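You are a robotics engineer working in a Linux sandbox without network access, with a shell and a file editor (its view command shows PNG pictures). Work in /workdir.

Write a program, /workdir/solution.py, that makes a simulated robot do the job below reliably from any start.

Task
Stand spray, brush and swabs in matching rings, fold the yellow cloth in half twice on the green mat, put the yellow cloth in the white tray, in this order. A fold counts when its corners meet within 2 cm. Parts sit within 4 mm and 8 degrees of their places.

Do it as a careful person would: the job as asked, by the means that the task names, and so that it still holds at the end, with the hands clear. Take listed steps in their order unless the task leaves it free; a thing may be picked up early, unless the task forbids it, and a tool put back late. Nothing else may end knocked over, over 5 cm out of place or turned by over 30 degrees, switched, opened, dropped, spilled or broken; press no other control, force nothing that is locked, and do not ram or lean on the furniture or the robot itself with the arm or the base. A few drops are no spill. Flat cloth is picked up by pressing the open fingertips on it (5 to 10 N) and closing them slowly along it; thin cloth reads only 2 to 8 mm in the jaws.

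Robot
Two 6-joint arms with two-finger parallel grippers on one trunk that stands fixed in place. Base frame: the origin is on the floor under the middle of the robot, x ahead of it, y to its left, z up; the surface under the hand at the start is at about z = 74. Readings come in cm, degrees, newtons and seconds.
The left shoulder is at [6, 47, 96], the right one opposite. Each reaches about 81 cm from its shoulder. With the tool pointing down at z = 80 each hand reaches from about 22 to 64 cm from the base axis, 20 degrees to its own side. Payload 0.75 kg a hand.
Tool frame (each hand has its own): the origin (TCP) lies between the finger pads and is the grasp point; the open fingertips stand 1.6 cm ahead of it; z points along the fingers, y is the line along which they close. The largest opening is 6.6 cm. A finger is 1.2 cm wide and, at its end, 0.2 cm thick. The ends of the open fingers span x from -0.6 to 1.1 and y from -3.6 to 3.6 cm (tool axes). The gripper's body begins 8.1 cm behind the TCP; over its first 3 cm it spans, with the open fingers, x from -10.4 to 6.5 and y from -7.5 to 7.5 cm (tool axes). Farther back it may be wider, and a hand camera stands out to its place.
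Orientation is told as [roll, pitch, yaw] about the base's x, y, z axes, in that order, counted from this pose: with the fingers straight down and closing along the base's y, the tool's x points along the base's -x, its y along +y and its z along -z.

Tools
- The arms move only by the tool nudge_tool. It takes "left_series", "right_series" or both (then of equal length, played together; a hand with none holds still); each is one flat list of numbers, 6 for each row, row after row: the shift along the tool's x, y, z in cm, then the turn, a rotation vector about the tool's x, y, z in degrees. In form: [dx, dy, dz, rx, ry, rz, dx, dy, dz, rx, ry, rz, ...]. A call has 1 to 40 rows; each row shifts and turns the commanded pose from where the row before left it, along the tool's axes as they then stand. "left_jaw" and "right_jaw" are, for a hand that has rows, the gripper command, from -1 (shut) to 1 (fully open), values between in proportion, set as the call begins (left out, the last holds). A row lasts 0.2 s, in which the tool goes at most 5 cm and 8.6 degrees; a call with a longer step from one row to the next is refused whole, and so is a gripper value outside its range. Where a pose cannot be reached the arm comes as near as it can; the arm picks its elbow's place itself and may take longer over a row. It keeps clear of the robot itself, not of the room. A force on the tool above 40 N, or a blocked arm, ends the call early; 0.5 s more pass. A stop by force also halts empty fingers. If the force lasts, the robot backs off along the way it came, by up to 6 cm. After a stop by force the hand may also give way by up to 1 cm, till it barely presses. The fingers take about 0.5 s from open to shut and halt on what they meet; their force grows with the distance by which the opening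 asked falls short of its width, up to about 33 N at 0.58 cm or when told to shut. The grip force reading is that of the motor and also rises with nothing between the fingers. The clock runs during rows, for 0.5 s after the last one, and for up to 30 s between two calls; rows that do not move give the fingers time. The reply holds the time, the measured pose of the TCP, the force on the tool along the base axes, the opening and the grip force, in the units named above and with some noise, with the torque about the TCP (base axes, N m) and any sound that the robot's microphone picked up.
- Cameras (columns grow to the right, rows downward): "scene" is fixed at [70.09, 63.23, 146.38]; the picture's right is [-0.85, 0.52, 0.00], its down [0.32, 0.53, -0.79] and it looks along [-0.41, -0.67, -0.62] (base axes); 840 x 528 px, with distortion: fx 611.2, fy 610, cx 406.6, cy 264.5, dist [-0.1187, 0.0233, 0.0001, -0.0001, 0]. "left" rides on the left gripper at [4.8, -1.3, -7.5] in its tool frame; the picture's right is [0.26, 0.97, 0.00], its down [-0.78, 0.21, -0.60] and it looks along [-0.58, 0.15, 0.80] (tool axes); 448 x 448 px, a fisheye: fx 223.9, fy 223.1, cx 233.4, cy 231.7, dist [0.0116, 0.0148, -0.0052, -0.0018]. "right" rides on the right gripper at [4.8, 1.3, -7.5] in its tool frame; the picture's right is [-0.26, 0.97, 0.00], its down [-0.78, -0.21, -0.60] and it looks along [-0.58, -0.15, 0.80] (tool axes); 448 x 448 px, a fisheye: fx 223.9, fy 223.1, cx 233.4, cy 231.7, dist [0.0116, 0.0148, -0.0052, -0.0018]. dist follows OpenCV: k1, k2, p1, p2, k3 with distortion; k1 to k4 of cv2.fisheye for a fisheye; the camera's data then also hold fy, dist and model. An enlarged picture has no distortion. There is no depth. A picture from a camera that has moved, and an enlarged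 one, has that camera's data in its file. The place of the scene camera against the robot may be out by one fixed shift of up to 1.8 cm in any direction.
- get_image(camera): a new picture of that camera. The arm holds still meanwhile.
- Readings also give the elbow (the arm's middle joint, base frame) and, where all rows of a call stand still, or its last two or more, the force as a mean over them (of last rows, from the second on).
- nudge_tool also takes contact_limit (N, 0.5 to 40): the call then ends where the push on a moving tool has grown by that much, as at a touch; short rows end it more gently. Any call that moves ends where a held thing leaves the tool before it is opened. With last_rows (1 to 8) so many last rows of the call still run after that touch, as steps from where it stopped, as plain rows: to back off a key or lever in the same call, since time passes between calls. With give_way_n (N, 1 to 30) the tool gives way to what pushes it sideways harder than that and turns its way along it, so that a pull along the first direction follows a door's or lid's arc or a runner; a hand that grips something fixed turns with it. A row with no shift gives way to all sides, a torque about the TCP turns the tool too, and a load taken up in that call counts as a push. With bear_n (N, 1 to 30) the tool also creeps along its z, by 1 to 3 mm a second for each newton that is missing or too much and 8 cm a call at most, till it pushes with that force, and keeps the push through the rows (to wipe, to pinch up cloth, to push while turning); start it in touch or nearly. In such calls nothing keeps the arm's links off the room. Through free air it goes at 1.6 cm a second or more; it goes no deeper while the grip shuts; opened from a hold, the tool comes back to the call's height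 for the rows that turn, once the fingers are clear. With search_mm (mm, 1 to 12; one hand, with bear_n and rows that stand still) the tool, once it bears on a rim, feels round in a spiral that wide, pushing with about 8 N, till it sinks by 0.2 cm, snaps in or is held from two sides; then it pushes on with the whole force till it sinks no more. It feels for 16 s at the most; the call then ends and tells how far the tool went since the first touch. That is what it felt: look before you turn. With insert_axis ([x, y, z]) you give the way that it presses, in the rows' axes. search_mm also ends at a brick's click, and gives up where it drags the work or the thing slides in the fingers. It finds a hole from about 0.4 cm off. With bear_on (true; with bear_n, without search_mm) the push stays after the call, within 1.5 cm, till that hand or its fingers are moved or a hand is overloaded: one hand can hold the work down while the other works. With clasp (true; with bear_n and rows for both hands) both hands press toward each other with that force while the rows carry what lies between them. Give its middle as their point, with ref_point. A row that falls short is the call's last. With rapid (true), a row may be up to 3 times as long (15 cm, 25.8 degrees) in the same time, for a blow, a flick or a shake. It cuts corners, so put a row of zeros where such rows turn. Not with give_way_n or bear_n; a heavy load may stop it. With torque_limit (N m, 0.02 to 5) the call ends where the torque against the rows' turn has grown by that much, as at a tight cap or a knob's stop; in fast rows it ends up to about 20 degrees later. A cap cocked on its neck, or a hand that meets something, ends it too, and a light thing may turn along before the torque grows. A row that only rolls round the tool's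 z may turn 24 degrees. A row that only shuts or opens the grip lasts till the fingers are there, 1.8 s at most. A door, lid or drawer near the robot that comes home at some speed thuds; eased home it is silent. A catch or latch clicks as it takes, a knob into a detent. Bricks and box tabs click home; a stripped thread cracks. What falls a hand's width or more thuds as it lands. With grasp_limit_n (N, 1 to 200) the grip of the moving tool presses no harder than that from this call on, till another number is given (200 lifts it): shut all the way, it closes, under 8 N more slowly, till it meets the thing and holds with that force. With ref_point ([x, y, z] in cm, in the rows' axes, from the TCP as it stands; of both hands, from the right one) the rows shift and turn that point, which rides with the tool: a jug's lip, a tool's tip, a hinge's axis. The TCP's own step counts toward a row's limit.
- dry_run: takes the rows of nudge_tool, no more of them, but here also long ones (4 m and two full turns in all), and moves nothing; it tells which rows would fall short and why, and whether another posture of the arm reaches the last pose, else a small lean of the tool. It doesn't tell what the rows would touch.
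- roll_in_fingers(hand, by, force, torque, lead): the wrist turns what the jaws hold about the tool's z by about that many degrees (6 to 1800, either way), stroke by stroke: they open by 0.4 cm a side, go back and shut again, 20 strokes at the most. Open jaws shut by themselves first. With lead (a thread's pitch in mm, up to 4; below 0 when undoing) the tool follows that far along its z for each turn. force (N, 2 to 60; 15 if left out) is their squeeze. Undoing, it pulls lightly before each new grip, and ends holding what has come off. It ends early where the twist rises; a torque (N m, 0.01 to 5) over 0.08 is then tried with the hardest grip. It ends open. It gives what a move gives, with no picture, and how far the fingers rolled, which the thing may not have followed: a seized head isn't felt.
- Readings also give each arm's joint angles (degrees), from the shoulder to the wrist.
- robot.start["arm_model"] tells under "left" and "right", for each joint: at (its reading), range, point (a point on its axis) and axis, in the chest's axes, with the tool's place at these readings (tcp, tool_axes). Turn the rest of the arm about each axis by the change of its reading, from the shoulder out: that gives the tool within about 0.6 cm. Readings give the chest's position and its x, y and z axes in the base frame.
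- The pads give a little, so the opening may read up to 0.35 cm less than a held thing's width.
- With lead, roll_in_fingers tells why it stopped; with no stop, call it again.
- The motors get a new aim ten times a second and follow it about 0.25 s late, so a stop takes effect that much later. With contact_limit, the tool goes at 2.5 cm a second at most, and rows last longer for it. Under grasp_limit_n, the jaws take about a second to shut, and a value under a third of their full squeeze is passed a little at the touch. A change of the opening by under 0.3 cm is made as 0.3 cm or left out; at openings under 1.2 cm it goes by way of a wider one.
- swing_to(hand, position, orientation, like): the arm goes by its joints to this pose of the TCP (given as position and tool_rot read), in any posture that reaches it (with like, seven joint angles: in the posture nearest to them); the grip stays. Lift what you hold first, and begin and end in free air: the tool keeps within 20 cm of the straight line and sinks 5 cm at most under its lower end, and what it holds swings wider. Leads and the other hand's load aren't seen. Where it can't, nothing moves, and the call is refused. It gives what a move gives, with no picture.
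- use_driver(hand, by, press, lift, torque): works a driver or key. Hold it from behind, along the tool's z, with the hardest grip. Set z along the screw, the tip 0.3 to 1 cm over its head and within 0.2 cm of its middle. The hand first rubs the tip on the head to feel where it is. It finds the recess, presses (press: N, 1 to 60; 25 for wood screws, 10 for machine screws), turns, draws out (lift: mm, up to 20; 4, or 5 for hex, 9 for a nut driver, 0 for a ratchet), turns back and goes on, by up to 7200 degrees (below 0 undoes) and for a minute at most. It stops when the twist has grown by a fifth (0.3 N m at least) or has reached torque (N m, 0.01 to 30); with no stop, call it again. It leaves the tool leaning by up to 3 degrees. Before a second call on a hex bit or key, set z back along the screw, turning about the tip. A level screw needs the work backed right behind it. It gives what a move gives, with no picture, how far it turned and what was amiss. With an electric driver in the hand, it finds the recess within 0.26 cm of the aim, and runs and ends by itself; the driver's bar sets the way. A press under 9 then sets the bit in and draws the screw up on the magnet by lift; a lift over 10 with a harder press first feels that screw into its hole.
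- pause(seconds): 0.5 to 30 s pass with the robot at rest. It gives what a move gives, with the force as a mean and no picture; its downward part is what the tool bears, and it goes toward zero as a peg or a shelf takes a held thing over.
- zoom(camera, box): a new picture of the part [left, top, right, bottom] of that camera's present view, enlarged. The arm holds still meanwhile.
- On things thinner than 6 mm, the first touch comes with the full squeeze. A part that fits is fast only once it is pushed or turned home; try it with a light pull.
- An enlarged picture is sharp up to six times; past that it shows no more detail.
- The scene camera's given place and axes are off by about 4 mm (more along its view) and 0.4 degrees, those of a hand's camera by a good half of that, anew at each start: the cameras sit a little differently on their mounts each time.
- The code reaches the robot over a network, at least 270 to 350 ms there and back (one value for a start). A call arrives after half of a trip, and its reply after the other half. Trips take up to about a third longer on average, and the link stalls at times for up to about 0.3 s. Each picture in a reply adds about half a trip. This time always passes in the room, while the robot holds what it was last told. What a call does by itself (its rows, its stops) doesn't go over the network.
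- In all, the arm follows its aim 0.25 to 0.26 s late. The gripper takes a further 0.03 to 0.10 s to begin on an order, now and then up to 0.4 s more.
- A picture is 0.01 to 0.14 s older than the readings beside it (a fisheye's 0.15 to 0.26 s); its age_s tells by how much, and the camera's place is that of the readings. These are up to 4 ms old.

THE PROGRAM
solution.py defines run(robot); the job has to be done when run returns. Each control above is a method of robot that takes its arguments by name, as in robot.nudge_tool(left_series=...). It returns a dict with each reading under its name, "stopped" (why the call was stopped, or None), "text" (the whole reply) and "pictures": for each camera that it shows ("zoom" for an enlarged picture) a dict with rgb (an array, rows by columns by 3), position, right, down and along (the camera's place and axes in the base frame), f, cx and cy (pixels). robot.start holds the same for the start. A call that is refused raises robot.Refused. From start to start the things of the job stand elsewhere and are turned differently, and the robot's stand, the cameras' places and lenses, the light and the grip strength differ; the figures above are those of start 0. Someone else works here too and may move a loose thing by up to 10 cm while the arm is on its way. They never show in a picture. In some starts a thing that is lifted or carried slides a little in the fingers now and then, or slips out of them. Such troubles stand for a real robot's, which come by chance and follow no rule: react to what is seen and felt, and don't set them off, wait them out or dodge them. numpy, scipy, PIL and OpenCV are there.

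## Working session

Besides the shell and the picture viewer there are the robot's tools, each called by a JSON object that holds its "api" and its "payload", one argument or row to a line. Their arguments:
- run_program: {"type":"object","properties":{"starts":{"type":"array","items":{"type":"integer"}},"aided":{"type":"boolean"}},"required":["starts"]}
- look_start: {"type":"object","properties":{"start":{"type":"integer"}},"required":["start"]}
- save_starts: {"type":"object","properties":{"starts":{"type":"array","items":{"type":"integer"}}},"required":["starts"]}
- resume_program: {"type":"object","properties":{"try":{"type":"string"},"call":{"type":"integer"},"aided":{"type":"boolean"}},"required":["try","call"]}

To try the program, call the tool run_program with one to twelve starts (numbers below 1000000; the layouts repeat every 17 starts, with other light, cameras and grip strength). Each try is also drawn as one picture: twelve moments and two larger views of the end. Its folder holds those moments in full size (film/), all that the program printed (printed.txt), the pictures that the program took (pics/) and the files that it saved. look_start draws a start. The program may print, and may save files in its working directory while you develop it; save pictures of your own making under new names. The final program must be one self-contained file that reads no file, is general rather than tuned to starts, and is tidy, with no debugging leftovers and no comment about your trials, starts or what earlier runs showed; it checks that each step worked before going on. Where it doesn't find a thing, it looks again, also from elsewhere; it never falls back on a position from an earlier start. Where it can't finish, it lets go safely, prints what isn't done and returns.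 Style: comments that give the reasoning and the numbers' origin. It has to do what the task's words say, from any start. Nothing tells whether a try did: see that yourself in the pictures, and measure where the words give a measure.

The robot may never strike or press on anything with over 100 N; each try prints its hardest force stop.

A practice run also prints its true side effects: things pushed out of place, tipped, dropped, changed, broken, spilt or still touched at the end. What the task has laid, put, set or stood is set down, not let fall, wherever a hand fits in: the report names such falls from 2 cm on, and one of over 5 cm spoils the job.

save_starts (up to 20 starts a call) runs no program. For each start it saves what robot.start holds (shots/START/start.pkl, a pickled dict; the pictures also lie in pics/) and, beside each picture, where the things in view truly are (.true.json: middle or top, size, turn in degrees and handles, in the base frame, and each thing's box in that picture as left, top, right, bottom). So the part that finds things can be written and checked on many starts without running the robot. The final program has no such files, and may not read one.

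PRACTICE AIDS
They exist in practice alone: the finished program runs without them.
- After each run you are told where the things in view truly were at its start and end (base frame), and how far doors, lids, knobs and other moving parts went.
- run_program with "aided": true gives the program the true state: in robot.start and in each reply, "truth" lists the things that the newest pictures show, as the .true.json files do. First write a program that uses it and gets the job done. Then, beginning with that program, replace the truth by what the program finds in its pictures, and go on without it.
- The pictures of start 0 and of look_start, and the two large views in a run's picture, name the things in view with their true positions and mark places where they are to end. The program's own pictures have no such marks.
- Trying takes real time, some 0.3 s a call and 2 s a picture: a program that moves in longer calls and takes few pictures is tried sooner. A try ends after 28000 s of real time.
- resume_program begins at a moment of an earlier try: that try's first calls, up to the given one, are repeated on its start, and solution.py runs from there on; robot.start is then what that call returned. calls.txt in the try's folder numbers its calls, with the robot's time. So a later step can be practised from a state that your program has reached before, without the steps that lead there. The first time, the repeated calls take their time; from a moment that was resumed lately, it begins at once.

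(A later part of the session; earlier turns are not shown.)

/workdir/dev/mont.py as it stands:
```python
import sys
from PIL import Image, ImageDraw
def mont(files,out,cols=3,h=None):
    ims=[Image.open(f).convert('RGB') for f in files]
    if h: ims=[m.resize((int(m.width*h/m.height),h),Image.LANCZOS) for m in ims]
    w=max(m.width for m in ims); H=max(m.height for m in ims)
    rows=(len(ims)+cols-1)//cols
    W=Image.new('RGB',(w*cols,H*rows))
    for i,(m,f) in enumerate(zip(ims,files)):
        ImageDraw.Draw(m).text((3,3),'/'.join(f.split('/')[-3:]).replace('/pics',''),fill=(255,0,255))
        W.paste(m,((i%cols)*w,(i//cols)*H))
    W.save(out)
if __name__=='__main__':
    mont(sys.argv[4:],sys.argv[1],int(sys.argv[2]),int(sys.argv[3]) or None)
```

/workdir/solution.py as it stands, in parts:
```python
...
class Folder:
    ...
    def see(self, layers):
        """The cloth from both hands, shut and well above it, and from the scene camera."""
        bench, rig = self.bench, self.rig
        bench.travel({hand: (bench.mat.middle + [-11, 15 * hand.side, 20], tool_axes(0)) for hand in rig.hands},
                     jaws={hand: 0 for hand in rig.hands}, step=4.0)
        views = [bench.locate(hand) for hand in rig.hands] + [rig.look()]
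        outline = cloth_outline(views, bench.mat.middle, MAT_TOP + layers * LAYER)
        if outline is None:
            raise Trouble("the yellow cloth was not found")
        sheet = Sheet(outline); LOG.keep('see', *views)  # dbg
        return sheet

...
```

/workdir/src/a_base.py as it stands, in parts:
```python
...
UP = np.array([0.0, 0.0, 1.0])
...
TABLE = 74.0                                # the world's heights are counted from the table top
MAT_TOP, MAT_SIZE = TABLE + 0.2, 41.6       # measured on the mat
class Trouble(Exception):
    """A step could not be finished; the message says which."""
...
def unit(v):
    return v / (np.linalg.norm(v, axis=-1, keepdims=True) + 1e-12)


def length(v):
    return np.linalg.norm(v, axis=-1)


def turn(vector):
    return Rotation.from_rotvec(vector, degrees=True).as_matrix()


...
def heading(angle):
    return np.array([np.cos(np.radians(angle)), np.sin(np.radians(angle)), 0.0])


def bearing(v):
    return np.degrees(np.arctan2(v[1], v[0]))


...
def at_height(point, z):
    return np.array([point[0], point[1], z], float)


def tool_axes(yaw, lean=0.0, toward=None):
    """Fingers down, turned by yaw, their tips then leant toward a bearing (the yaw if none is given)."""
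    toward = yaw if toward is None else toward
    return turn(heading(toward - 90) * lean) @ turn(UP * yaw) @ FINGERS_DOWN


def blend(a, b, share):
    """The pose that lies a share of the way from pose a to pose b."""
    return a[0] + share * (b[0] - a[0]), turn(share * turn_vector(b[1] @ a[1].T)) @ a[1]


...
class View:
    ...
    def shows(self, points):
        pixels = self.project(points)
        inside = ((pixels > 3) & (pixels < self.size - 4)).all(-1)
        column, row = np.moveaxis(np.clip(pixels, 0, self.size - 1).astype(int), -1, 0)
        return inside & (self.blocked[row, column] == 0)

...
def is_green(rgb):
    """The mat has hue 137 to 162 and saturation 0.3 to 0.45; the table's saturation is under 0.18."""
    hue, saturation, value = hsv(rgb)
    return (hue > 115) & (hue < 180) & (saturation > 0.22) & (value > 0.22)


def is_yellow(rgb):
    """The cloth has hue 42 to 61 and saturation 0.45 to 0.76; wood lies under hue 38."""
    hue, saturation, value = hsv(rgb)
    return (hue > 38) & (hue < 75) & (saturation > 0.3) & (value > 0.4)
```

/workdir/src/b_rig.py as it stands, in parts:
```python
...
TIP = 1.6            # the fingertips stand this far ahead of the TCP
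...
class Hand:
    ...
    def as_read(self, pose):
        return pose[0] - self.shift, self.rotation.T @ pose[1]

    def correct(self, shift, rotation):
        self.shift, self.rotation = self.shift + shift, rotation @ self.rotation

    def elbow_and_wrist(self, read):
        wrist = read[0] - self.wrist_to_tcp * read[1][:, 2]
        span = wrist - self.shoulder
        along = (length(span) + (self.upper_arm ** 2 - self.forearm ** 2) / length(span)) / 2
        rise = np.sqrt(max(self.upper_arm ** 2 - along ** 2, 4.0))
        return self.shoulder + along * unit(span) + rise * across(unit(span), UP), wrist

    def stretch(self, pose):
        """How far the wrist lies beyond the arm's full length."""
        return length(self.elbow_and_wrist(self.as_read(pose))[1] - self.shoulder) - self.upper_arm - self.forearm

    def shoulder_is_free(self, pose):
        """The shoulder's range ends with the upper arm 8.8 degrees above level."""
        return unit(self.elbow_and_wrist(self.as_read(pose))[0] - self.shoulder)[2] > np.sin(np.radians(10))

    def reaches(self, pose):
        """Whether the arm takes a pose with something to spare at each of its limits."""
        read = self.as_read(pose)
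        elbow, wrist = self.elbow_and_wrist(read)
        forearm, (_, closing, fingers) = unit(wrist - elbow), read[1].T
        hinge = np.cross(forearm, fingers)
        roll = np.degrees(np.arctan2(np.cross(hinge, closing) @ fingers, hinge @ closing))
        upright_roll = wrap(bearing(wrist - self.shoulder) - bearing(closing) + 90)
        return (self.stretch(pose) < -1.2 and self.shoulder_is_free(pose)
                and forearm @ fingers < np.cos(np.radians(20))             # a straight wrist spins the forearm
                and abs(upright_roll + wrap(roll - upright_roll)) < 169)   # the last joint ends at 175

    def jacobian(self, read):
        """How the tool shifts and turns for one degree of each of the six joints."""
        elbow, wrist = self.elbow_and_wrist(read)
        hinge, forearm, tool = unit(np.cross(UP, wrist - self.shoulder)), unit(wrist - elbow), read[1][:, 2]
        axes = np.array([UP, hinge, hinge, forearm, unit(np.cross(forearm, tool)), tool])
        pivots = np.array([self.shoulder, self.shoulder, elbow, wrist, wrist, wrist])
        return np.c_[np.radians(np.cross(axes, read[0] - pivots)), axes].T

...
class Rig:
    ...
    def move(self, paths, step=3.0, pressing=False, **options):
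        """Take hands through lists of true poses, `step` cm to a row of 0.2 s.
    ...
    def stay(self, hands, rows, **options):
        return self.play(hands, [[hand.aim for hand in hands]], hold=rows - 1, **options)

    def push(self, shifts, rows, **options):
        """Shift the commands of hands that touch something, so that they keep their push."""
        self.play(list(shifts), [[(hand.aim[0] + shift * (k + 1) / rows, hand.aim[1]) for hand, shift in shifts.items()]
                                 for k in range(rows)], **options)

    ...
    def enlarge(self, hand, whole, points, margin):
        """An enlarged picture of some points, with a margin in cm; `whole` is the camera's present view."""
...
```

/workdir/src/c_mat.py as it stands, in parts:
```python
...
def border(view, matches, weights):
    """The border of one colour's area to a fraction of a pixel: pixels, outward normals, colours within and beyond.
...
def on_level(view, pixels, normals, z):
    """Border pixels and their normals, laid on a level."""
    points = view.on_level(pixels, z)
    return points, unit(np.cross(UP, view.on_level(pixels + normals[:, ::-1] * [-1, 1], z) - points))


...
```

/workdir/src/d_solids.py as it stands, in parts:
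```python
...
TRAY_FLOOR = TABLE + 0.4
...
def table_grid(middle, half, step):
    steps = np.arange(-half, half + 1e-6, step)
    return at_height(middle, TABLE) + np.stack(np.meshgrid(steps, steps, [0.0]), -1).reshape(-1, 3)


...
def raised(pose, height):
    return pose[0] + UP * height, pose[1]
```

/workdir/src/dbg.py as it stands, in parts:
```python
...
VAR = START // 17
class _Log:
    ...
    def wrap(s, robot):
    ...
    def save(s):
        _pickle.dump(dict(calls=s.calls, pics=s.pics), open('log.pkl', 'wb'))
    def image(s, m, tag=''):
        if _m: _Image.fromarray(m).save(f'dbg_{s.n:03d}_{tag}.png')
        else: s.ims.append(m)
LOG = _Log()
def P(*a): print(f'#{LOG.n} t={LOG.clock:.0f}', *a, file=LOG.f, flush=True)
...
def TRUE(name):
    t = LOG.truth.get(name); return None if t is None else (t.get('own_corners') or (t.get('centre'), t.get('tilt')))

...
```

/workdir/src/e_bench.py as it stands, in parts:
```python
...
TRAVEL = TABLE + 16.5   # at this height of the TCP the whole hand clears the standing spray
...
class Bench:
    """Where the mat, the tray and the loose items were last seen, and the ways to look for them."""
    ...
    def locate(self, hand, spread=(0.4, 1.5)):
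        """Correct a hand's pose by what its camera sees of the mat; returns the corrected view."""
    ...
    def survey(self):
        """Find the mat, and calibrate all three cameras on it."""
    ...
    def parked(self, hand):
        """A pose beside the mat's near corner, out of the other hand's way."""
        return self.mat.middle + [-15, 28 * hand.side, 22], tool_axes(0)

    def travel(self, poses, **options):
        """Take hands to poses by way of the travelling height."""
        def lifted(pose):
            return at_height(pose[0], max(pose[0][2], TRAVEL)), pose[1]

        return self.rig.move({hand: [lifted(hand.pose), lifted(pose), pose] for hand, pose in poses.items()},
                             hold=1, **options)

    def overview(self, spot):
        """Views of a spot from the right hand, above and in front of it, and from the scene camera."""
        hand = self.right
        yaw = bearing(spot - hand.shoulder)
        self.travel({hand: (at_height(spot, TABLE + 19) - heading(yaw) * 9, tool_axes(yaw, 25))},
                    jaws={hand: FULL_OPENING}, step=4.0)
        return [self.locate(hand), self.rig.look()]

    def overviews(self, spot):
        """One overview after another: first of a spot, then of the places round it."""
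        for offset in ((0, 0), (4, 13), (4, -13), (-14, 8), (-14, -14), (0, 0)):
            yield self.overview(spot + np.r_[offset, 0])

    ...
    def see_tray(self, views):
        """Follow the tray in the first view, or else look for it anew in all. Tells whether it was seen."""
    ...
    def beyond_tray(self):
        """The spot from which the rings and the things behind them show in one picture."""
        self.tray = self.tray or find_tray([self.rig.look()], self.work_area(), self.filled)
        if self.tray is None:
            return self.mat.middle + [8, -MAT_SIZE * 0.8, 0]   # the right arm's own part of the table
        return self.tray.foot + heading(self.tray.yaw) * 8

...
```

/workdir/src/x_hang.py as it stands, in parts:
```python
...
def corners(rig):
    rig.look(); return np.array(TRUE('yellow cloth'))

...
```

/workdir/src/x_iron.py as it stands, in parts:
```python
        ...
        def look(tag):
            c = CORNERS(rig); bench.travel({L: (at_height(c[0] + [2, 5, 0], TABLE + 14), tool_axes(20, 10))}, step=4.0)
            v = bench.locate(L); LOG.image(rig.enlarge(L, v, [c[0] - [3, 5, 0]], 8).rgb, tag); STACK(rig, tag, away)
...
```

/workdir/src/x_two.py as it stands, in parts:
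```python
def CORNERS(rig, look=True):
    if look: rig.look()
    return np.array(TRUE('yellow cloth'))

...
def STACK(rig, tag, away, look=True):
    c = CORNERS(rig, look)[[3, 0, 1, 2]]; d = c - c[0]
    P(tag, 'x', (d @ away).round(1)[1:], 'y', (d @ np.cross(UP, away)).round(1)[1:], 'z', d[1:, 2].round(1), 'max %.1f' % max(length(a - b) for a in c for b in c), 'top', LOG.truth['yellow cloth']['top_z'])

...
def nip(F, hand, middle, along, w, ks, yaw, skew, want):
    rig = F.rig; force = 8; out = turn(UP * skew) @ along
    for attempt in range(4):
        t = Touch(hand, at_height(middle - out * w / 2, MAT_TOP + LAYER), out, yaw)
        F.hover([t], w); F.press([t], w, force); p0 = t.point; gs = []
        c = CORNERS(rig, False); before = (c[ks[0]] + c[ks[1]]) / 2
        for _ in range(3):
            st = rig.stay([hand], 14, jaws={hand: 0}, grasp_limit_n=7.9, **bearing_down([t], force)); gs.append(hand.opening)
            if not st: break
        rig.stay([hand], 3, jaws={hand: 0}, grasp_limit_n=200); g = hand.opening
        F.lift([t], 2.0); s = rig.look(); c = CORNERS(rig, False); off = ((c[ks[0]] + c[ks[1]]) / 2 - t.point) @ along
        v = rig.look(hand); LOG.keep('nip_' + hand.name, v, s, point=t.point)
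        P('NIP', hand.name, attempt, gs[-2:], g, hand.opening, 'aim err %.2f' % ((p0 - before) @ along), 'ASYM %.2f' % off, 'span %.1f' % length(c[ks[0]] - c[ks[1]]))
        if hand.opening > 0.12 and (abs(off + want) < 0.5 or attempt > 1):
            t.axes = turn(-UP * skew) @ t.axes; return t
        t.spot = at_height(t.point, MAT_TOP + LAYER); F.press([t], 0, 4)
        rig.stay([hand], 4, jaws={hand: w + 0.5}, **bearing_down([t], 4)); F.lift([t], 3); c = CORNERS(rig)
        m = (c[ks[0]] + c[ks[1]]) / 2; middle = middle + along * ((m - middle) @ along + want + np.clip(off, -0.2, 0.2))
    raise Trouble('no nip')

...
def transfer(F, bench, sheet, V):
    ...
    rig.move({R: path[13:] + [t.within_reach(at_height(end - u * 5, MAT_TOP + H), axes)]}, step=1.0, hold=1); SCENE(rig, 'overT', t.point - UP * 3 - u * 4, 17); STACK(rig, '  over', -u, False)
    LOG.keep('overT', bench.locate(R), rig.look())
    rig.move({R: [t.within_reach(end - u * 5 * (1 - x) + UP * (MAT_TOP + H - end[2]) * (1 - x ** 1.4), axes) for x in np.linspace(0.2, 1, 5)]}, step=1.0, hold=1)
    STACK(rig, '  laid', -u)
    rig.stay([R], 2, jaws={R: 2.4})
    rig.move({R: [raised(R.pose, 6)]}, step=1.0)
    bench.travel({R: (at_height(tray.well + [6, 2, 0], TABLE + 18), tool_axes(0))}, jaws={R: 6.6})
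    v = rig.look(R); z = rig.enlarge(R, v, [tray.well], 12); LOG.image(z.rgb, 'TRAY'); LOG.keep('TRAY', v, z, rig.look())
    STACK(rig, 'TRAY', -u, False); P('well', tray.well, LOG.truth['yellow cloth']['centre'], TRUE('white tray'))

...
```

View /tmp/m.png

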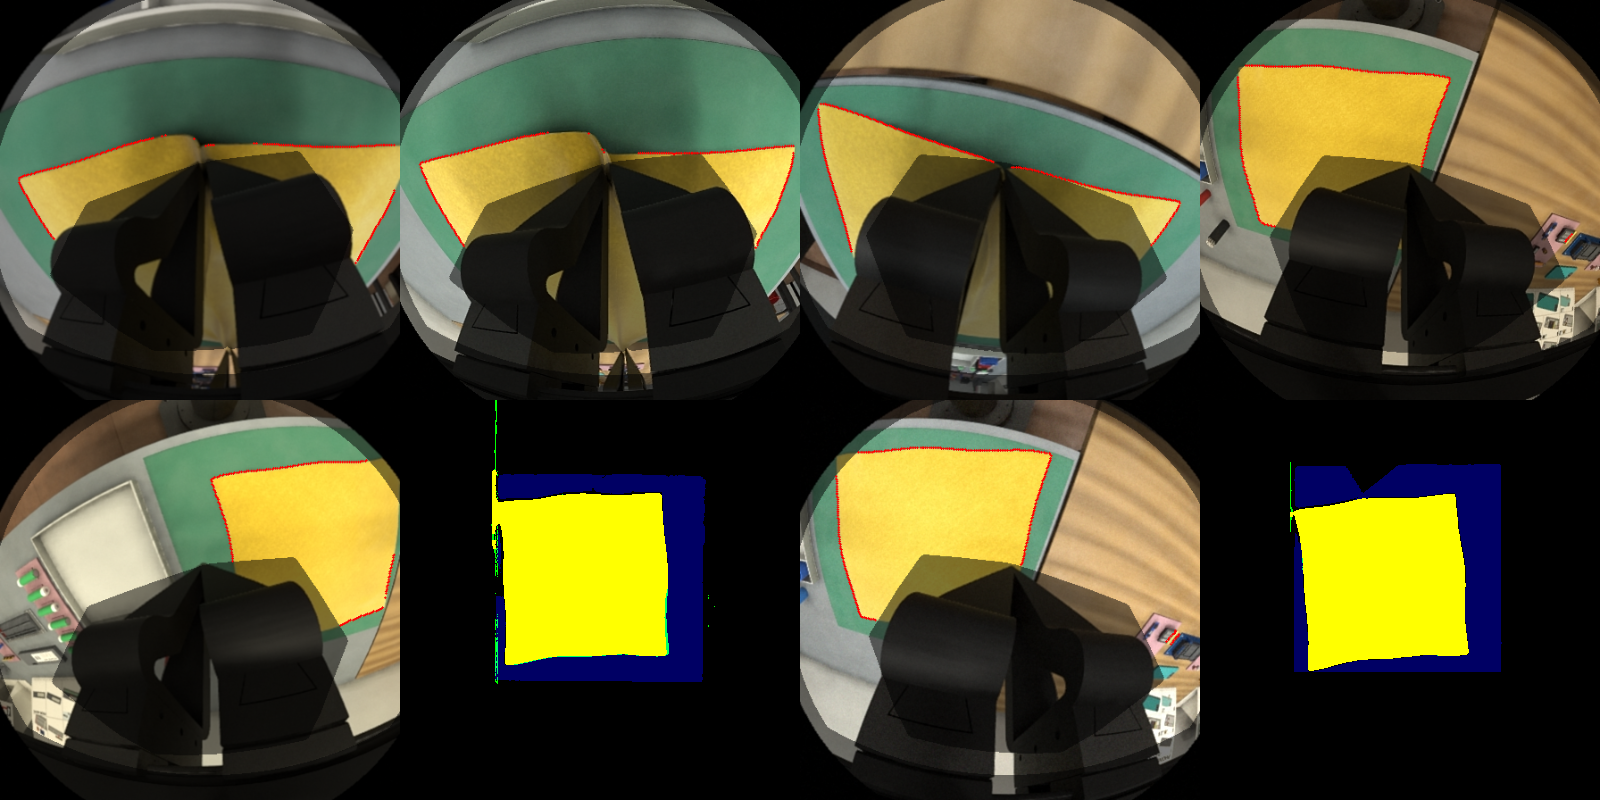

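```bash
cd /workdir/src; cp g_cloth.py old/g_cloth_031.py; mv x_two.py old/x_two_031.py; mv x_iron.py x_hang.py x_turn.py old/
python3 - <<'E'
import re
s = open('b_rig.py').read()
s = s.replace('''    def reaches(self, pose):''', '''    def roll(self, pose):
        """How far the last joint is turned from its middle."""
        read = self.as_read(pose)
        elbow, wrist = self.elbow_and_wrist(read)
        _, closing, fingers = read[1].T
        upright = wrap(bearing(wrist - self.shoulder) - bearing(closing) + 90)
        hinge = np.cross(wrist - elbow, fingers)
        return upright + wrap(np.degrees(np.arctan2(np.cross(hinge, closing) @ fingers, hinge @ closing)) - upright)

    def within_reach(self, pose, pivot=np.zeros(3)):
        """A pose, leant about a point of the tool away from the shoulder as far as reach asks for."""
        point, hinge = pose[0] + pose[1] @ pivot, heading(bearing(pose[0] - self.shoulder) - 90)
        for lean in range(50):
            axes = turn(hinge * lean) @ pose[1]
            leant = point - axes @ pivot, axes
            if self.stretch(leant) < -2.0 and self.shoulder_is_free(leant):
                break
        return leant

    def reaches(self, pose):''')
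a = s.index('        forearm, (_, closing, fingers) = unit(wrist - elbow), read[1].T'); b = s.index('    def jacobian')
s = s[:a] + '''        return (self.stretch(pose) < -1.2 and self.shoulder_is_free(pose)
                and unit(wrist - elbow) @ read[1][:, 2] < np.cos(np.radians(20))   # a straight wrist spins the forearm
                and abs(self.roll(pose)) < 169)                                    # the last joint ends at 175

''' + s[b:]
open('b_rig.py','w').write(s)
s = open('e_bench.py').read()
a = s.index('    def travel'); b = s.index('    def overview(')
s = s[:a] + '''    def travel(self, poses, **options):
        """Take hands to poses by way of the travelling height."""
        def path(hand, goal):
            start, end = (hand.within_reach((at_height(pose[0], max(pose[0][2], TRAVEL)), pose[1]))
                          for pose in (hand.pose, goal))
            point, axes = blend(start, end, 0.5)
            # The shorter way round may lead through the end of the last joint; then take the other.
            twists = [wrap(bearing(pose[1][:, 1]) - 90 - bearing(pose[0] - hand.shoulder))
                      for pose in (start, (point, axes), end)]
            if abs(twists[1] - (twists[0] + twists[2]) / 2) > 90:
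                axes = axes @ turn(UP * 180)
            return [start, (point, axes), end, goal]

        return self.rig.move({hand: path(hand, goal) for hand, goal in poses.items()}, hold=1, **options)

''' + s[b:]
open('e_bench.py','w').write(s)
E
cat > g_cloth.py <<'E'
# ---------------------------------------------------------------- seeing the cloth

LAYER = 0.2   # the cloth's thickness


def level(vector):
    return at_height(vector, 0)


def cloth_border(view, z):
    """The cloth's outline in a view, laid on a level: points and outward normals."""
    pixels, normals, within, beyond = border(view, is_yellow, np.array([1.0, 0.0, -1.0]))
    points, normals = on_level(view, pixels, normals, z)
    # A dark grey neighbour is a finger or an arm in front of the cloth, not its edge.
    keep = view.shows(points + 0.3 * normals) & (is_green(beyond) | (beyond.max(1) > 0.45 * within.max(1)))
    return points[keep], normals[keep]


def cloth_outline(views, middle, z):
    """The outline of what is yellow in some view and green in none; None if that is no more than a scrap."""
    step, half = 0.2, 36
    grid = table_grid(middle, half, step) + UP * (z - TABLE)
    yellow, green = np.zeros((2, len(grid)), bool)
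    for view in views:
        colours, shown = view.colours(grid), view.shows(grid)
        yellow |= is_yellow(colours) & shown
        green |= is_green(colours) & shown
    side = round(len(grid) ** 0.5)
    area = (yellow & ~green).reshape(side, side).astype(np.uint8)
    # The rim of the wooden top beside the table may pass for yellow, but only in strips under 2 cm wide.
    area &= cv2.dilate(cv2.morphologyEx(area, cv2.MORPH_OPEN, np.ones((11, 11))), np.ones((7, 7)))
    area = cv2.morphologyEx(area, cv2.MORPH_OPEN, np.ones((3, 3)))
    LOG.image(np.dstack([area * 255, yellow.reshape(side, side) * np.uint8(255), green.reshape(side, side) * np.uint8(100)]).transpose(1, 0, 2)[::-1, ::-1].copy(), 'map')  # dbg
    contours = cv2.findContours(area, cv2.RETR_EXTERNAL, cv2.CHAIN_APPROX_NONE)[0]
    contour = max(contours, key=cv2.contourArea, default=None)
    if contour is None or cv2.contourArea(contour) * step ** 2 < 80:
        return None
    return grid.reshape(side, side, 3)[contour[:, 0, 1], contour[:, 0, 0]]


class Sheet:
    """The cloth as it lies, open or folded: a four-sided figure.

    Its corners are counted from the near left one: near left, near right, far right, far left.
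    """

    def __init__(self, outline):
        self.outline = outline
        yaw = (cv2.minAreaRect(outline[:, :2].astype(np.float32))[2] + 45) % 90 - 45
        self.away, self.left = heading(yaw), heading(yaw + 90)
        self.normals = [(a * self.away, b * self.left) for a, b in ((-1, 1), (-1, -1), (1, -1), (1, 1))]
        self.corners = np.array([outline[np.argmax(outline @ (a + b))] for a, b in self.normals])
        self.middle = self.corners.mean(0)
        self.size = np.array([np.ptp(outline @ self.away), np.ptp(outline @ self.left)])

    def rim(self, point, out):
        """Where the outline is crossed, going out from a point."""
        offsets = self.outline - point
        beside = np.abs(offsets @ np.cross(UP, out))
        return point + out * (offsets @ out)[beside < beside.min() + 0.8].max()


def rim_in(view, guess, out, reach):
    """Where the cloth's outline crosses the line through a guess; None if it doesn't show there."""
    points, normals = cloth_border(view, guess[2])
    offsets = (points - guess) @ out
    use = (normals @ out > 0.7) & (np.abs((points - guess) @ np.cross(UP, out)) < 2.0) & (np.abs(offsets) < reach)
    return guess + out * np.median(offsets[use]) if use.sum() > 3 else None


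def corner_in(view, guess, normals, reach):
    """Where two edges with about these normals meet near a guess; None if they don't show there."""
    points, outward = cloth_border(view, guess[2])
    corner = guess
    for band in (reach, reach, 0.7, 0.5, 0.5):
        shift = np.zeros(3)
        for normal, other in (normals, normals[::-1]):
            along, out = (corner - points) @ other, (points - corner) @ normal
            # The edges wave over a hand's length, so only their last 5 cm count.
            use = (outward @ normal > 0.8) & (np.abs(out) < band + 0.2 * along) & (along > 0.4) & (along < 5)
            if use.sum() < 5 or np.ptp(along[use]) < 1.2:
                return None
            shift += normal * np.polyfit(along[use], out[use], 1)[1]
        corner = corner + shift
    return corner


# ---------------------------------------------------------------- touching the cloth

def smooth_step(x):
    x = np.clip(x, 0, 1)
    return x * x * (3 - 2 * x)


def mirrored(vector, normal):
    return vector - 2 * (vector @ normal) * normal


class Touch:
    """A hand's stance on the cloth: one fingertip on `spot`, the other toward `out` from it.

    A positive roll lowers the outer fingertip. Of the two yaws that close along `out`, the nearer to `yaw`
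    is taken. Both tips must touch, so the tool may lean only in the plane of its pads: by the first of
    `leans`, away from its shoulder, that the arm can take.
    """

    def __init__(self, hand, spot, out, yaw, roll=0.0, leans=range(0, 41, 2)):
        self.hand, self.spot, self.out, self.roll = hand, spot, out, roll
        self.yaw = min((bearing(out) + 90, bearing(out) - 90), key=lambda choice: abs(wrap(choice - yaw)))
        outward = 1 if abs(wrap(self.yaw - bearing(spot - hand.shoulder))) < 90 else -1
        for self.lean in outward * np.r_[leans, leans[0]]:
            self.axes = self.rolled(roll)
            self.tip = np.array([np.clip(0.06 * self.lean, -0.6, 0.6), 0, TIP])   # leaning, a tip stands on its corner
            # The soft joints make 8 N from a command about 4 cm under the surface, so that must be in reach too.
            if all(hand.reaches(self.pose(spot + UP * height, self.axes)) for height in (-4.5, 5)):
                break

    def rolled(self, roll):
        return turn(np.cross(UP, self.out) * roll) @ tool_axes(self.yaw, self.lean)

    def pose(self, point, axes):
        return point - axes @ self.tip, axes

    def within_reach(self, point, axes):
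        return self.hand.within_reach(self.pose(point, axes), self.tip)

    def middle(self, opening):
        """Where the middle between the tips belongs at an opening: the inner one on its spot, neither in the mat."""
        rise, run = opening * np.sin(np.radians(self.roll)), opening * np.cos(np.radians(self.roll))
        return at_height(self.spot + self.out * run / 2, max(self.spot[2], MAT_TOP + rise) - rise / 2)

    @property
    def point(self):
        """The middle between the fingertips."""
        return self.hand.pose[0] + self.hand.pose[1] @ self.tip

    @property
    def holds(self):
        """Cloth in the jaws reads 0.17 or more, empty jaws read 0."""
        return self.hand.opening > 0.12


def hands_of(touches):
    return [touch.hand for touch in touches]


def jaws_of(touches, opening):
    return {touch.hand: opening for touch in touches}


def bearing_down(touches, force):
    """The options of a call that presses straight down, however the tools lean."""
    return {"bear_n": force, "insert_axis": unit(sum(-UP @ t.hand.pose[1] for t in touches)).round(3).tolist()}


class Fingers:
    """The small movements of which all work on the cloth is made, for one hand or for both at once."""

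    def __init__(self, bench):
        self.bench, self.rig = bench, bench.rig

    def hover(self, touches, opening, height=4.5):
        """Bring hands over their spots, and let their cameras tell where they truly are."""
        self.bench.travel({t.hand: t.pose(t.middle(opening) + UP * height, t.axes) for t in touches},
                          jaws=jaws_of(touches, opening))
        return [self.bench.locate(t.hand) for t in touches]

    def press(self, touches, opening, force):
        """Set the fingertips down. Where they stop tells the hand's height better than its camera did."""
        self.rig.move({t.hand: [t.pose(t.middle(opening) + UP * height, t.axes) for height in (2.5, -0.2)]
                       for t in touches}, step=0.6, pressing=True)
        self.rig.stay(hands_of(touches), 7, **bearing_down(touches, force))
        for t in touches:
            miss = t.point - t.middle(opening)
            P('  touch', t.hand.name, t.lean, miss, LOG.calls[-1][t.hand.name]['F'])  # dbg
            t.hand.correct(-UP * (miss[2] + 0.07), np.eye(3))   # the cloth gives a little
            t.spot = t.spot + level(miss)

    def gather(self, touches, force):
        """Shut slowly while pressing, so that the cloth rises between the fingers."""
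        for _ in range(3):   # the call may end early, when the ridge gives way in the jaws
            if not self.rig.stay(hands_of(touches), 14, jaws=jaws_of(touches, 0), grasp_limit_n=7.9,
                                 **bearing_down(touches, force)):
                break
        self.rig.stay(hands_of(touches), 3, jaws=jaws_of(touches, 0), grasp_limit_n=200)

    def sweep(self, touches, opening, force):
        """Shut by small steps while the hands follow, so that the inner fingers stay put."""
        drifts = []  # dbg
        for narrower in [*np.arange(opening - 0.7, 1.15, -0.7), 0]:   # the gripper takes no finer steps under 1.2
            self.rig.push({t.hand: at_height(t.middle(narrower) - t.point, (t.middle(narrower) - t.middle(opening))[2])
                           for t in touches}, 2, jaws=jaws_of(touches, narrower), grasp_limit_n=200,
                          **bearing_down(touches, force))
            opening = narrower
            drifts.append([round(float((t.point - t.middle(t.hand.opening)) @ t.out), 1) for t in touches])  # dbg
        self.rig.stay(hands_of(touches), 3, jaws=jaws_of(touches, 0))
        P('  swept', *zip(*drifts), [t.hand.opening for t in touches])  # dbg

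    def lift(self, touches, height):
        """Pressing has crept the command down by an unknown length, so it is taken back until the tips rise."""
        for _ in range(5):
            for t in touches:
                t.hand.goal = t.hand.read
            self.rig.move({t.hand: [raised(t.hand.pose, max(height, 1.0))] for t in touches}, step=1.0)
            touches = [t for t in touches if t.point[2] < t.spot[2] + height / 3]
            if not touches:
                break

    def follow(self, touches, place, shares, step=1.2):
        """Lead the fingertips along place(touch, share) = (point, axes)."""
        return self.rig.move({t.hand: [t.within_reach(*place(t, share)) for share in shares] for t in touches},
                             step=step, hold=1)

    def shift(self, touches, offset, step=1.0, **options):
        self.rig.move({t.hand: [t.within_reach(t.point + offset, t.hand.pose[1])] for t in touches}, step=step, **options)


E
cat > x_all.py <<'E'
def CORNERS(rig, look=True):
    if look: rig.look()
    return np.array(TRUE('yellow cloth'))

def SCENE(rig, tag, point, m=18):
    v = rig.look(); LOG.image(rig.enlarge(None, v, [point], m).rgb, tag)

def STRIP(rig, tag, away, look=True):
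    c = CORNERS(rig, look); f = np.array([away, np.cross(UP, away), UP])
    P(tag, 'c0', c[0], '0-3', (f @ (c[0] - c[3])).round(1), '1-2', (f @ (c[1] - c[2])).round(1), 'top', LOG.truth['yellow cloth']['top_z']); return c

def STACK(rig, tag, away, look=True):
    c = CORNERS(rig, look)[[3, 0, 1, 2]]; d = c - c[0]
    P(tag, 'x', (d @ away).round(1)[1:], 'y', (d @ np.cross(UP, away)).round(1)[1:], 'z', d[1:, 2].round(1), 'max %.1f' % max(length(a - b) for a in c for b in c), 'top', LOG.truth['yellow cloth']['top_z'])

def rel(t, c):
    d = c - t.point; return np.array([d @ t.out, d @ np.cross(UP, t.out), d[2]]).round(1)

class Folder(Fingers):
    def see(self, layers):
        bench, rig = self.bench, self.rig
        bench.travel({hand: (bench.mat.middle + [-11, 15 * hand.side, 20], tool_axes(0)) for hand in rig.hands},
                     jaws={hand: 0 for hand in rig.hands}, step=4.0)
        views = [bench.locate(hand) for hand in rig.hands] + [rig.look()]
        outline = cloth_outline(views, bench.mat.middle, MAT_TOP + layers * LAYER)
        if outline is None:
            raise Trouble("the yellow cloth was not found")
        LOG.keep('see', *views)
        return Sheet(outline)

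    def inspect(self, hand, corner, outward, tag, beyond=3.0):
        pose = hand.within_reach((at_height(corner + outward * beyond, corner[2] + 5.5), tool_axes(bearing(outward) + 180)))
        self.bench.travel({hand: pose}, jaws={hand: 6.6}, step=4.0)
        v = self.bench.locate(hand); z = self.rig.enlarge(hand, v, [corner - outward * 2.0], 4.5); LOG.keep(tag, v, z, guess=corner); LOG.image(z.rgb, tag)

    def nip(self, hands, sheet):
        W = 4.45; rig = self.rig
        def touch(hand, corners, rim):
            along = turn(UP * V['skew']) @ unit(corners[1] - corners[0]); side = sheet.left * hand.side
            middle = corners.mean(0); middle = middle + side * ((rim - middle) @ side - 1.3)
            return Touch(hand, at_height(middle - along * W / 2, MAT_TOP + LAYER), along, -90 * hand.side)
        def ks(hand): return [0, 3] if hand.side > 0 else [1, 2]
        ts = [touch(h, sheet.corners[ks(h)], sheet.rim(sheet.corners[ks(h)].mean(0), sheet.left * h.side)) for h in hands]
        for n, (h, v) in enumerate(zip(hands, self.hover(ts, W, 7.0))):
            LOG.keep('hover1_' + h.name, v); c = CORNERS(rig, False)
            old = sheet.corners[ks(h)]
            if len(hands) == 1 and h.side < 0: old = old + np.outer([0.3, -0.3], sheet.away)
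            cs = [corner_in(v, o, sheet.normals[k], 1.5) for o, k in zip(old, ks(h))]
            rim = rim_in(v, sheet.rim(old.mean(0), sheet.left * h.side), sheet.left * h.side, 1.5)
            P('  hover', h.name, *[None if x is None else (x - c[k])[:2] for x, k in zip(cs, ks(h))], None if rim is None else (rim - old.mean(0))[:2])
            cs = np.array([o if x is None else x for o, x in zip(old, cs)])
            ts[n] = touch(h, cs, sheet.rim(old.mean(0), sheet.left * h.side) if rim is None else rim)
        self.press(ts, W, V['force']); self.gather(ts, V['force']); self.lift(ts, 2.0)
        return ts

    def lopsided(self, t, sheet):
        h = t.hand; ks = [0, 3] if h.side > 0 else [1, 2]
        v = self.bench.locate(h); self.rig.look(); c = CORNERS(self.rig, False); LOG.keep('nip_' + h.name, v, point=t.point)
        cs = [corner_in(v, sheet.corners[k] - sheet.normals[k][0] * 2.8, sheet.normals[k], 2.0) for k in ks]
        seen = None if any(x is None for x in cs) else round((np.mean(cs, 0) - t.point) @ sheet.away, 2)
        P('NIP', h.name, t.lean, h.opening, 'ASYM %.2f' % ((c[ks].mean(0) - t.point) @ sheet.away), 'seen', seen, 'span %.1f' % length(c[ks[0]] - c[ks[1]]), 'z %.1f' % t.point[2])
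        if not t.holds: raise Trouble('no nip')

    def first_fold(self):
        bench, rig = self.bench, self.rig; mat = bench.mat; sheet = self.see(1); self.side = sheet.size
        ts = self.nip(list(rig.hands), sheet) if V['both'] else self.nip([bench.left], sheet) + self.nip([bench.right], sheet)
        start = {t: t.point for t in ts}
        self.follow(ts, lambda t, x: (at_height(start[t], MAT_TOP + 4.2), t.axes), [1])
        for t in ts:
            self.lopsided(t, sheet); t.axes = turn(-UP * V['skew']) @ t.axes
        start = {t: t.point for t in ts}; away, u = heading(mat.yaw), heading(mat.yaw - 90)
        span = level(start[ts[0]] - start[ts[1]]); yaw = wrap(mat.yaw - bearing(span))
        hang, extra, clear = 13.7, 5, 2.0
        m0 = (start[ts[0]] + start[ts[1]]) / 2; centre = mat.middle - u * (-0.5 - mat.middle[1]) - away * 2.4 + UP * 0.6; high = centre[2] + hang + clear
        self.follow(ts, lambda t, x: (at_height(start[t], start[t][2] + x * (high - start[t][2])), t.axes), np.linspace(0.25, 1, 4))
        m1 = centre - u * (hang + extra)
        self.follow(ts, lambda t, x: (at_height(m0 + (m1 - m0) * x + turn(UP * yaw * x) @ span * t.hand.side / 2, high), turn(UP * yaw * x) @ t.axes), np.linspace(0.05, 1, 20), 1.5)
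        STRIP(rig, '  hang', away); SCENE(rig, 'hang', at_height(m1, 82), 24)
        self.follow(ts, lambda t, x: (centre + away * length(span) / 2 * t.hand.side - u * (hang + extra) * (1 - x) + UP * (hang + clear) * (1 - x ** 1.4), turn(UP * yaw) @ t.axes), np.linspace(0, 1, 13)[1:])
        rig.stay(hands_of(ts), 2, jaws=jaws_of(ts, 2.4)); self.shift(ts, UP * 5)

    def pinch(self, rims, out, yaws, d, layers, roll, force, leans):
        rig = self.rig; z = MAT_TOP + layers * LAYER * 0.8; w = (d + 1.0) / np.cos(np.radians(roll))
        ts = [Touch(h, at_height(rim - out * d, z), out, yaws[h], roll, leans[h]) for h, rim in rims.items()]
        for t, v in zip(ts, self.hover(ts, w)):
            r = rim_in(v, at_height(rims[t.hand], MAT_TOP + 0.15), out, 2.0); P('  rim', None if r is None else (r - rims[t.hand])[:2]); LOG.keep('hover_' + t.hand.name, v)
            if r is not None: rims[t.hand] = r; t.spot = at_height(r - out * d, z)
        self.press(ts, w, force); self.sweep(ts, w, force)
        if not all(t.holds for t in ts): raise Trouble('EMPTY')
        self.lift(ts, 1.0); s = rig.look()
        for t in ts:
            v = rig.look(t.hand); zz = rig.enlarge(t.hand, v, [t.point], 6); c = CORNERS(rig, False)
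            P('PINCHED', t.hand.name, t.lean, t.hand.opening, 'd %.1f' % ((rims[t.hand] - t.spot) @ out), *(('c1', rel(t, c[1]), 'c2', rel(t, c[2])) if layers == 2 else ()))
            LOG.image(zz.rgb, 'pinch'); LOG.keep('pinch', v, zz, s, point=t.point)
        return ts

    def second_fold(self):
        bench, rig = self.bench, self.rig; L, R = rig.hands
        sheet = self.see(2); c = STRIP(rig, 'FOLD1', sheet.away, False); P('  size', sheet.size, self.side)
        a, b = sheet.corners[0], sheet.corners[3]
        self.inspect(L, b, heading(bearing(sheet.away) + 30), 'far1'); self.inspect(L, a, heading(bearing(sheet.away) + 135), 'near1')
        away = unit(b - a); right = np.cross(away, UP); P('  a b', (a - c[2])[:2], (b - c[0])[:2])
        wide = (sheet.rim(a + away * 2.5, right) - a) @ right
        bench.travel({h: (at_height([31, a[1] - 8 + 14 * h.side], TABLE + 18), tool_axes(90 * h.side)) for h in rig.hands}, step=4.0)
        ts = self.pinch({L: sheet.rim(a + right * 3.0, -away), R: sheet.rim(a + right * (wide - 2.4), -away)}, -away, {L: 90, R: -90}, V['d'], 2, 11, 7, {L: range(34, 43, 2), R: range(20, 5, -2)})
        start = {t: t.point for t in ts}
        ends = {t: at_height(b + mirrored(level(t.spot - a), away) + away * V['over'], MAT_TOP + 1.1) for t in ts}
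        rolls = {t: next((r for r in range(0, 45, 2) if t.hand.reaches(t.pose(ends[t] + away * 3.5, t.rolled(r)))), 30) for t in ts}; P('  rolls', list(rolls.values()))
        def place(t, x):
            f = x if x < 0.5 else 0.5 + np.sin(np.pi * (x - 0.5)) / 2
            return start[t] + f * (ends[t] - start[t]) + UP * 9 * np.sin(np.pi * x), t.rolled(t.roll + (rolls[t] - t.roll) * f)
        self.follow(ts, place, np.linspace(0.05, 0.8, 16)); LOG.keep('near', bench.locate(L), bench.locate(R), rig.look())
        self.follow(ts, place, np.linspace(0.85, 0.999, 4), 0.8); k2 = CORNERS(rig)
        P('  moved', level(k2[0] - c[0]), 'miss', *[t.point - ends[t] for t in ts], L.opening, R.opening, 'c1', rel(ts[0], k2[1]), 'c2', rel(ts[0], k2[2]))
        self.shift(ts, away * 1.6, 0.6, hold=1, jaws=jaws_of(ts, 4.0))
        rig.move({t.hand: [t.within_reach(at_height(t.point + away * 2.5, MAT_TOP + 1.6), t.hand.pose[1])] for t in ts}, step=0.6)
        self.shift(ts, UP * 5.5)
        rig.move({h: [(h.pose[0] + UP * 7 - right * 6 * h.side - away * 6, h.pose[1])] for h in rig.hands}, step=2)
        STACK(rig, 'FOLD2', away)
        bench.travel({R: (bench.mat.middle + [-11, -15, 20], tool_axes(0))}, step=4.0)
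        op, wait = V['iron']
        t = Touch(L, at_height(b + right * 1.0 - away * 1.2, MAT_TOP + 0.8), right, 0); self.hover([t], op)
        m = t.middle(op)
        self.follow([t], lambda t, x: (m + away * x[0] + UP * x[1], t.axes), [(-3.6, 3), (-3.6, 0.5), (0, 0.3)], 0.5)
        rig.stay([L], 8 + wait * 5, **bearing_down([t], 10)); P('  iron at', rel(t, CORNERS(rig)[2]), t.lean); t.spot = t.point
        self.lift([t], 3); STACK(rig, 'IRONED', away)
        self.inspect(L, b + UP * 0.5, heading(bearing(away) + 30), 'far2')

    def put_in_tray(self):
        bench, rig = self.bench, self.rig; L, R = rig.hands
        for views in bench.overviews(bench.beyond_tray()):
            if bench.see_tray(views): break
        sheet = self.see(4); bench.travel({L: bench.parked(L)}, step=4.0); P('  size', sheet.size)
        tray = bench.tray; o = sheet.outline; out, side = -sheet.away, sheet.left
        middle = out * ((o @ out).max() + (o @ out).min()) / 2 + side * ((o @ side).max() + (o @ side).min()) / 2 + UP * MAT_TOP
        roll, d, force = V['T']
        t, = self.pinch({R: sheet.rim(middle, out)}, out, {R: 90}, d, 4, roll, force, {R: range(0, 41, 2)}); STACK(rig, '  gripped', -out, False)
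        u = heading(tray.yaw - 90); yaw = wrap(bearing(u) - bearing(out)); end = at_height(tray.well + u * (7.6 - d), TRAY_FLOOR + 1.0)
        Lt = 11; c0 = level(t.spot - out * Lt); c1 = level(end - u * (Lt + 2))
        s = np.linalg.solve(np.c_[out[:2], u[:2]], (c1 - c0)[:2]); knee = c0 + out * s[0]; r = min(s); H = V['HT']; LR = V['LR']
        def axes(y, x): return turn(UP * y) @ turn(np.cross(UP, out) * (roll * (1 - x) + LR * x)) @ tool_axes(t.yaw, t.lean * (1 - x))
        def curve(t, x):
            a, b = knee - out * r, knee + u * r
            c = (1 - x) ** 2 * a + 2 * x * (1 - x) * knee + x * x * b; dd = unit((1 - x) * (knee - a) + x * (b - knee))
            return at_height(c + dd * Lt, MAT_TOP + 3 + (H - 3) * smooth_step(x / 0.6)), axes(wrap(bearing(dd) - bearing(out)), x)
        self.follow([t], lambda t, x: (at_height(t.spot, MAT_TOP + 3), t.axes), [1], 1.0); STACK(rig, '  up3', -out)
        self.follow([t], curve, np.linspace(0.05, 1, 20), 1.0); STACK(rig, '  curve', -u)
        self.follow([t], lambda t, x: (end - u * 5 * (1 - x) + UP * (MAT_TOP + H - end[2]) * (1 - x ** 1.4), axes(yaw, 1)), np.linspace(0, 1, 6), 1.0)
        SCENE(rig, 'laid', t.point - u * 4, 15); STACK(rig, '  laid', -u, False)
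        if V['back']:
            self.shift([t], -u * V['back'], 0.6, hold=1); STACK(rig, '  pushed', -u); self.shift([t], u * V['back'] * 0.5, 0.6, hold=1)
        rig.stay([R], 2, jaws={R: 2.4}); self.shift([t], UP * 6)
        STACK(rig, 'TRAY', -u); c = CORNERS(rig, False); P('well', (np.array(LOG.truth['yellow cloth']['centre']) - tray.well)[:2], 'c3', (c[3] - tray.well)[:2], 'tray moved', (np.array(TRUE('white tray')[0]) - tray.middle)[:2])
        bench.travel({R: (at_height(tray.well + [6, 2, 0], TABLE + 18), tool_axes(0))}, jaws={R: 6.6})
        v = rig.look(R); z = rig.enlarge(R, v, [tray.well], 12); LOG.image(z.rgb, 'TRAY'); LOG.keep('TRAY', v, z, rig.look())
        corner = tray.well - u * 8 - heading(tray.yaw) * 8 + UP * 0.5
        self.inspect(R, corner, heading(tray.yaw + 135), 'tray3', -1.0)
        c = CORNERS(rig, False); spot = c[2] + u * V['drag'][0] + heading(tray.yaw) * V['drag'][1]
        t = Touch(R, at_height(spot - heading(tray.yaw) * 1.5, TRAY_FLOOR + 0.7), heading(tray.yaw), -90); self.hover([t], 3.0); self.press([t], 3.0, V['drag'][2]); p = t.point
        rig.push({R: -u * 2.5}, 6, **bearing_down([t], V['drag'][2])); P('  dragged', (t.point - p) @ -u); t.spot = t.point; self.lift([t], 3); STACK(rig, 'DRAG', -u); P('  c3 moved', (CORNERS(rig, False)[3] - c[3])[:2])

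V = dict(both=VAR % 2, skew=(0, -6, -12)[VAR % 3], force=8, d=4.0, over=-1.0, iron=((0, 1), (2.5, 1), (0, 6), (2.5, 6))[VAR % 4],
         T=((20, 2.2, 4), (30, 1.6, 4), (40, 1.3, 4))[VAR // 4 % 3], HT=7, LR=(0, -20)[VAR % 2], back=(0, 2.5)[VAR // 2 % 2], drag=((5, 4, 3), (12, 8, 3), (8, 8, 6))[VAR % 3])
def run(robot):
    robot = LOG.wrap(robot)
    try:
        P('V', V); bench = Bench(robot); bench.survey(); F = Folder(bench)
        F.first_fold(); F.second_fold(); F.put_in_tray()
    except Exception as e:
        import traceback; P('TROUBLE', traceback.format_exc()[-700:])
    finally:
        LOG.save()
E
./mk.sh b_rig.py c_mat.py d_solids.py e_bench.py f_items.py g_cloth.py x_all.py; ls ../dev/*; head -30 ../dev/t11.py
```

```text
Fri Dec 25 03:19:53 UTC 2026
../dev/cam.py
../dev/e1.py
../dev/e2.py
../dev/e3.py
../dev/e4.py
../dev/e5.py
../dev/e6.py
../dev/e7.py
../dev/f.sh
../dev/fit.py
../dev/g.sh
../dev/kv.py
../dev/lib0.py
../dev/lib1.py
../dev/mk.sh
../dev/mont.py
../dev/ortho.py
../dev/rs.py
../dev/t1.py
../dev/t10.py
../dev/t11.py
../dev/t2.py
../dev/t3.py
../dev/t4.py
../dev/t5.py
../dev/t6.py
../dev/t7.py
../dev/t8.py
../dev/t9.py
../dev/v.sh
import sys,pickle,json,glob; sys.path.insert(0,'/workdir')
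from solution import *
from PIL import Image
ims=[]
for s in range(17):
    st=pickle.load(open(f'shots/{s}/start.pkl','rb')); v=View(st['pictures']['scene'])
    f=glob.glob(f'shots/{s}/pics/*scene*.true.json') or glob.glob(f'shots/{s}/*scene*.true.json')
    t=json.load(open(f[0])); t=t if isinstance(t,list) else t.get('things',t); o={x['name']:x for x in t}
    mat=Mat(np.array(o['green mat'].get('top') or o['green mat']['centre']),0); v=v.moved(*register(v,mat,v.eye,(2,0.5))[:2],v.eye)
    c=np.array(o['yellow cloth']['own_corners']); m=c.mean(0); a=unit(c[3]+c[2]-c[0]-c[1]); l=np.cross(UP,a)
    g=np.arange(19,-19,-0.15); pts=m+g[:,None,None]*a+g[None,:,None]*l
    ims.append(v.colours(pts).astype(np.uint8))
ims.append(ims[0]*0)
Image.fromarray(np.vstack([np.hstack(ims[i:i+6]) for i in (0,6,12)])).save('/tmp/m.png')
```

{"api": "run_program", "payload": {
  "starts": [87],
  "aided": true
}}

```text
start 87: the program ran to its end; ended at 37 s after 22 calls; force stops 0; side effects: polish cloth is still touched; picture: runs/033_start87/film.png
truly, at the start (base frame, cm): screen spray middle [71.4, -23.9, 79.6], turned 0.0 degrees; dust brush middle [58.7, -35.9, 78.2], turned -178.0 degrees; swab tube middle [58.8, -26.3, 78.0], turned -145.0 degrees; yellow cloth middle [50.5, -1.5, 74.3], its own corners [[31.9, 13.1, 74.3], [35.9, -18.9, 74.3], [68.0, -15.5, 74.3], [64.0, 16.5, 74.3]], 100% lying open; green mat top [47.3, -2.0, 74.2], turned 90.0 degrees; white tray top [39.1, -35.0, 74.4], turned 90.0 degrees; white tray middle [41.8, -35.0, 75.7], turned -90.0 degrees; battery cell middle [38.8, -53.0, 75.5], turned 90.0 degrees; battery cell middle [42.8, -53.0, 75.5], turned 90.0 degrees; battery cell middle [34.8, -53.0, 75.5], turned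 -90.0 degrees; battery cell middle [46.8, -53.0, 75.5], turned -90.0 degrees; cell rest middle [44.8, -53.0, 74.5], turned -90.0 degrees; battery cell middle [50.8, -53.0, 75.5], turned -90.0 degrees; battery cell middle [54.8, -53.0, 75.5], turned 90.0 degrees
truly, at the end (base frame, cm): screen spray middle [71.4, -23.9, 79.6], turned 0.0 degrees; dust brush middle [58.7, -35.9, 78.2], turned -178.0 degrees; swab tube middle [58.8, -26.3, 78.0], turned -145.0 degrees; yellow cloth middle [50.2, -0.8, 74.9], its own corners [[34.2, 14.3, 74.3], [36.3, -18.0, 74.3], [67.6, -14.0, 74.3], [60.4, 17.5, 74.3]], 94% lying open; white tray middle [41.8, -35.0, 75.7], turned -90.0 degrees; battery cell middle [50.8, -53.0, 75.5], turned -90.0 degrees; battery cell middle [54.8, -53.0, 75.5], turned 90.0 degrees; battery cell middle [46.8, -53.0, 75.5], turned -90.0 degrees; cell rest middle [44.8, -53.0, 74.5], turned -90.0 degrees; battery cell middle [34.8, -53.0, 75.5], turned -90.0 degrees
```

```bash
cd /workdir; cut -c1-220 runs/033_start87/out.txt; python3 dev/mont.py /tmp/m.png 3 380 $(ls runs/033_start87/film/* | tail -6)
```

```text
#0 t=0 V {'both': 1, 'skew': -12, 'force': 8, 'd': 4.0, 'over': -1.0, 'iron': (2.5, 1), 'T': (30, 1.6, 4), 'HT': 7, 'LR': -20, 'back': 0, 'drag': (8, 8, 6)}
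#3 t=2 locate left [-0.67 -0.73 -0.64] [-1.24 -0.57  2.13] 287
#4 t=2 locate right [-0.36 -0.63 -0.01] [ 3.27  1.9  -3.46] 261
#4 t=2 mat [47.17 -1.74 74.2 ] 0.5 [-0.15 -0.05 -0.64] [ 0.15  0.05 -0.01]
#6 t=6 locate left [ 0.01  0.02 -0.03] [-0.11  0.19  0.01] 262
#7 t=6 locate right [-0.01 -0.   -0.02] [0.09 0.08 0.19] 195
#10 t=14 locate left [ 0.01 -0.35  0.1 ] [ 0.02 -0.29 -0.01] 393
#11 t=14 locate right [ 0.05  0.47 -0.01] [ 0.36 -0.43  0.03] 211
#11 t=14   hover left [-0.27  0.11] [-0.42  0.37] [ 0.05 -0.43]
#11 t=14   hover right [-0.05  0.18] None [ 0.08 -0.69]
#13 t=21   touch left 0 [-0.09 -0.03 -0.66] [-5.7, 3.2, 15.5]
#13 t=21   touch right 0 [ 0.   -0.1  -0.24] [-7.6, -4.0, 8.7]
#16 t=32    text: stopped in row 2 (right hand): the held thing left the tool; the commanded pose is now the measured one ['stopped in row 2 (right hand): the held thing left the tool; the commanded pose is now the measu
#19 t=34 locate left [-0.01  0.   -0.58] [ 0.07 -0.04  0.04] 294
#20 t=34 NIP left 0 0.21 ASYM -0.42 seen -0.69 span 26.5 z 77.7
#21 t=34 locate right [-0.03  0.04 -0.1 ] [-0.11  0.09 -0.25] 213
#22 t=34 NIP right 0 0.0 ASYM -0.15 seen None span 31.6 z 78.2
#22 t=34 TROUBLE Traceback (most recent call last):
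  File "solution.py", line 1583, in run
    F.first_fold(); F.second_fold(); F.put_in_tray()
    ~~~~~~~~~~~~^^
  File "solution.py", line 1485, in first_fold
    self.lopsided(t, sheet); t.axes = turn(-UP * V['skew']) @ t.axes
    ~~~~~~~~~~~~~^^^^^^^^^^
  File "solution.py", line 1477, in lopsided
    if not t.holds: raise Trouble('no nip')
                    ^^^^^^^^^^^^^^^^^^^^^^^
<run_path>.Trouble: no nip
```

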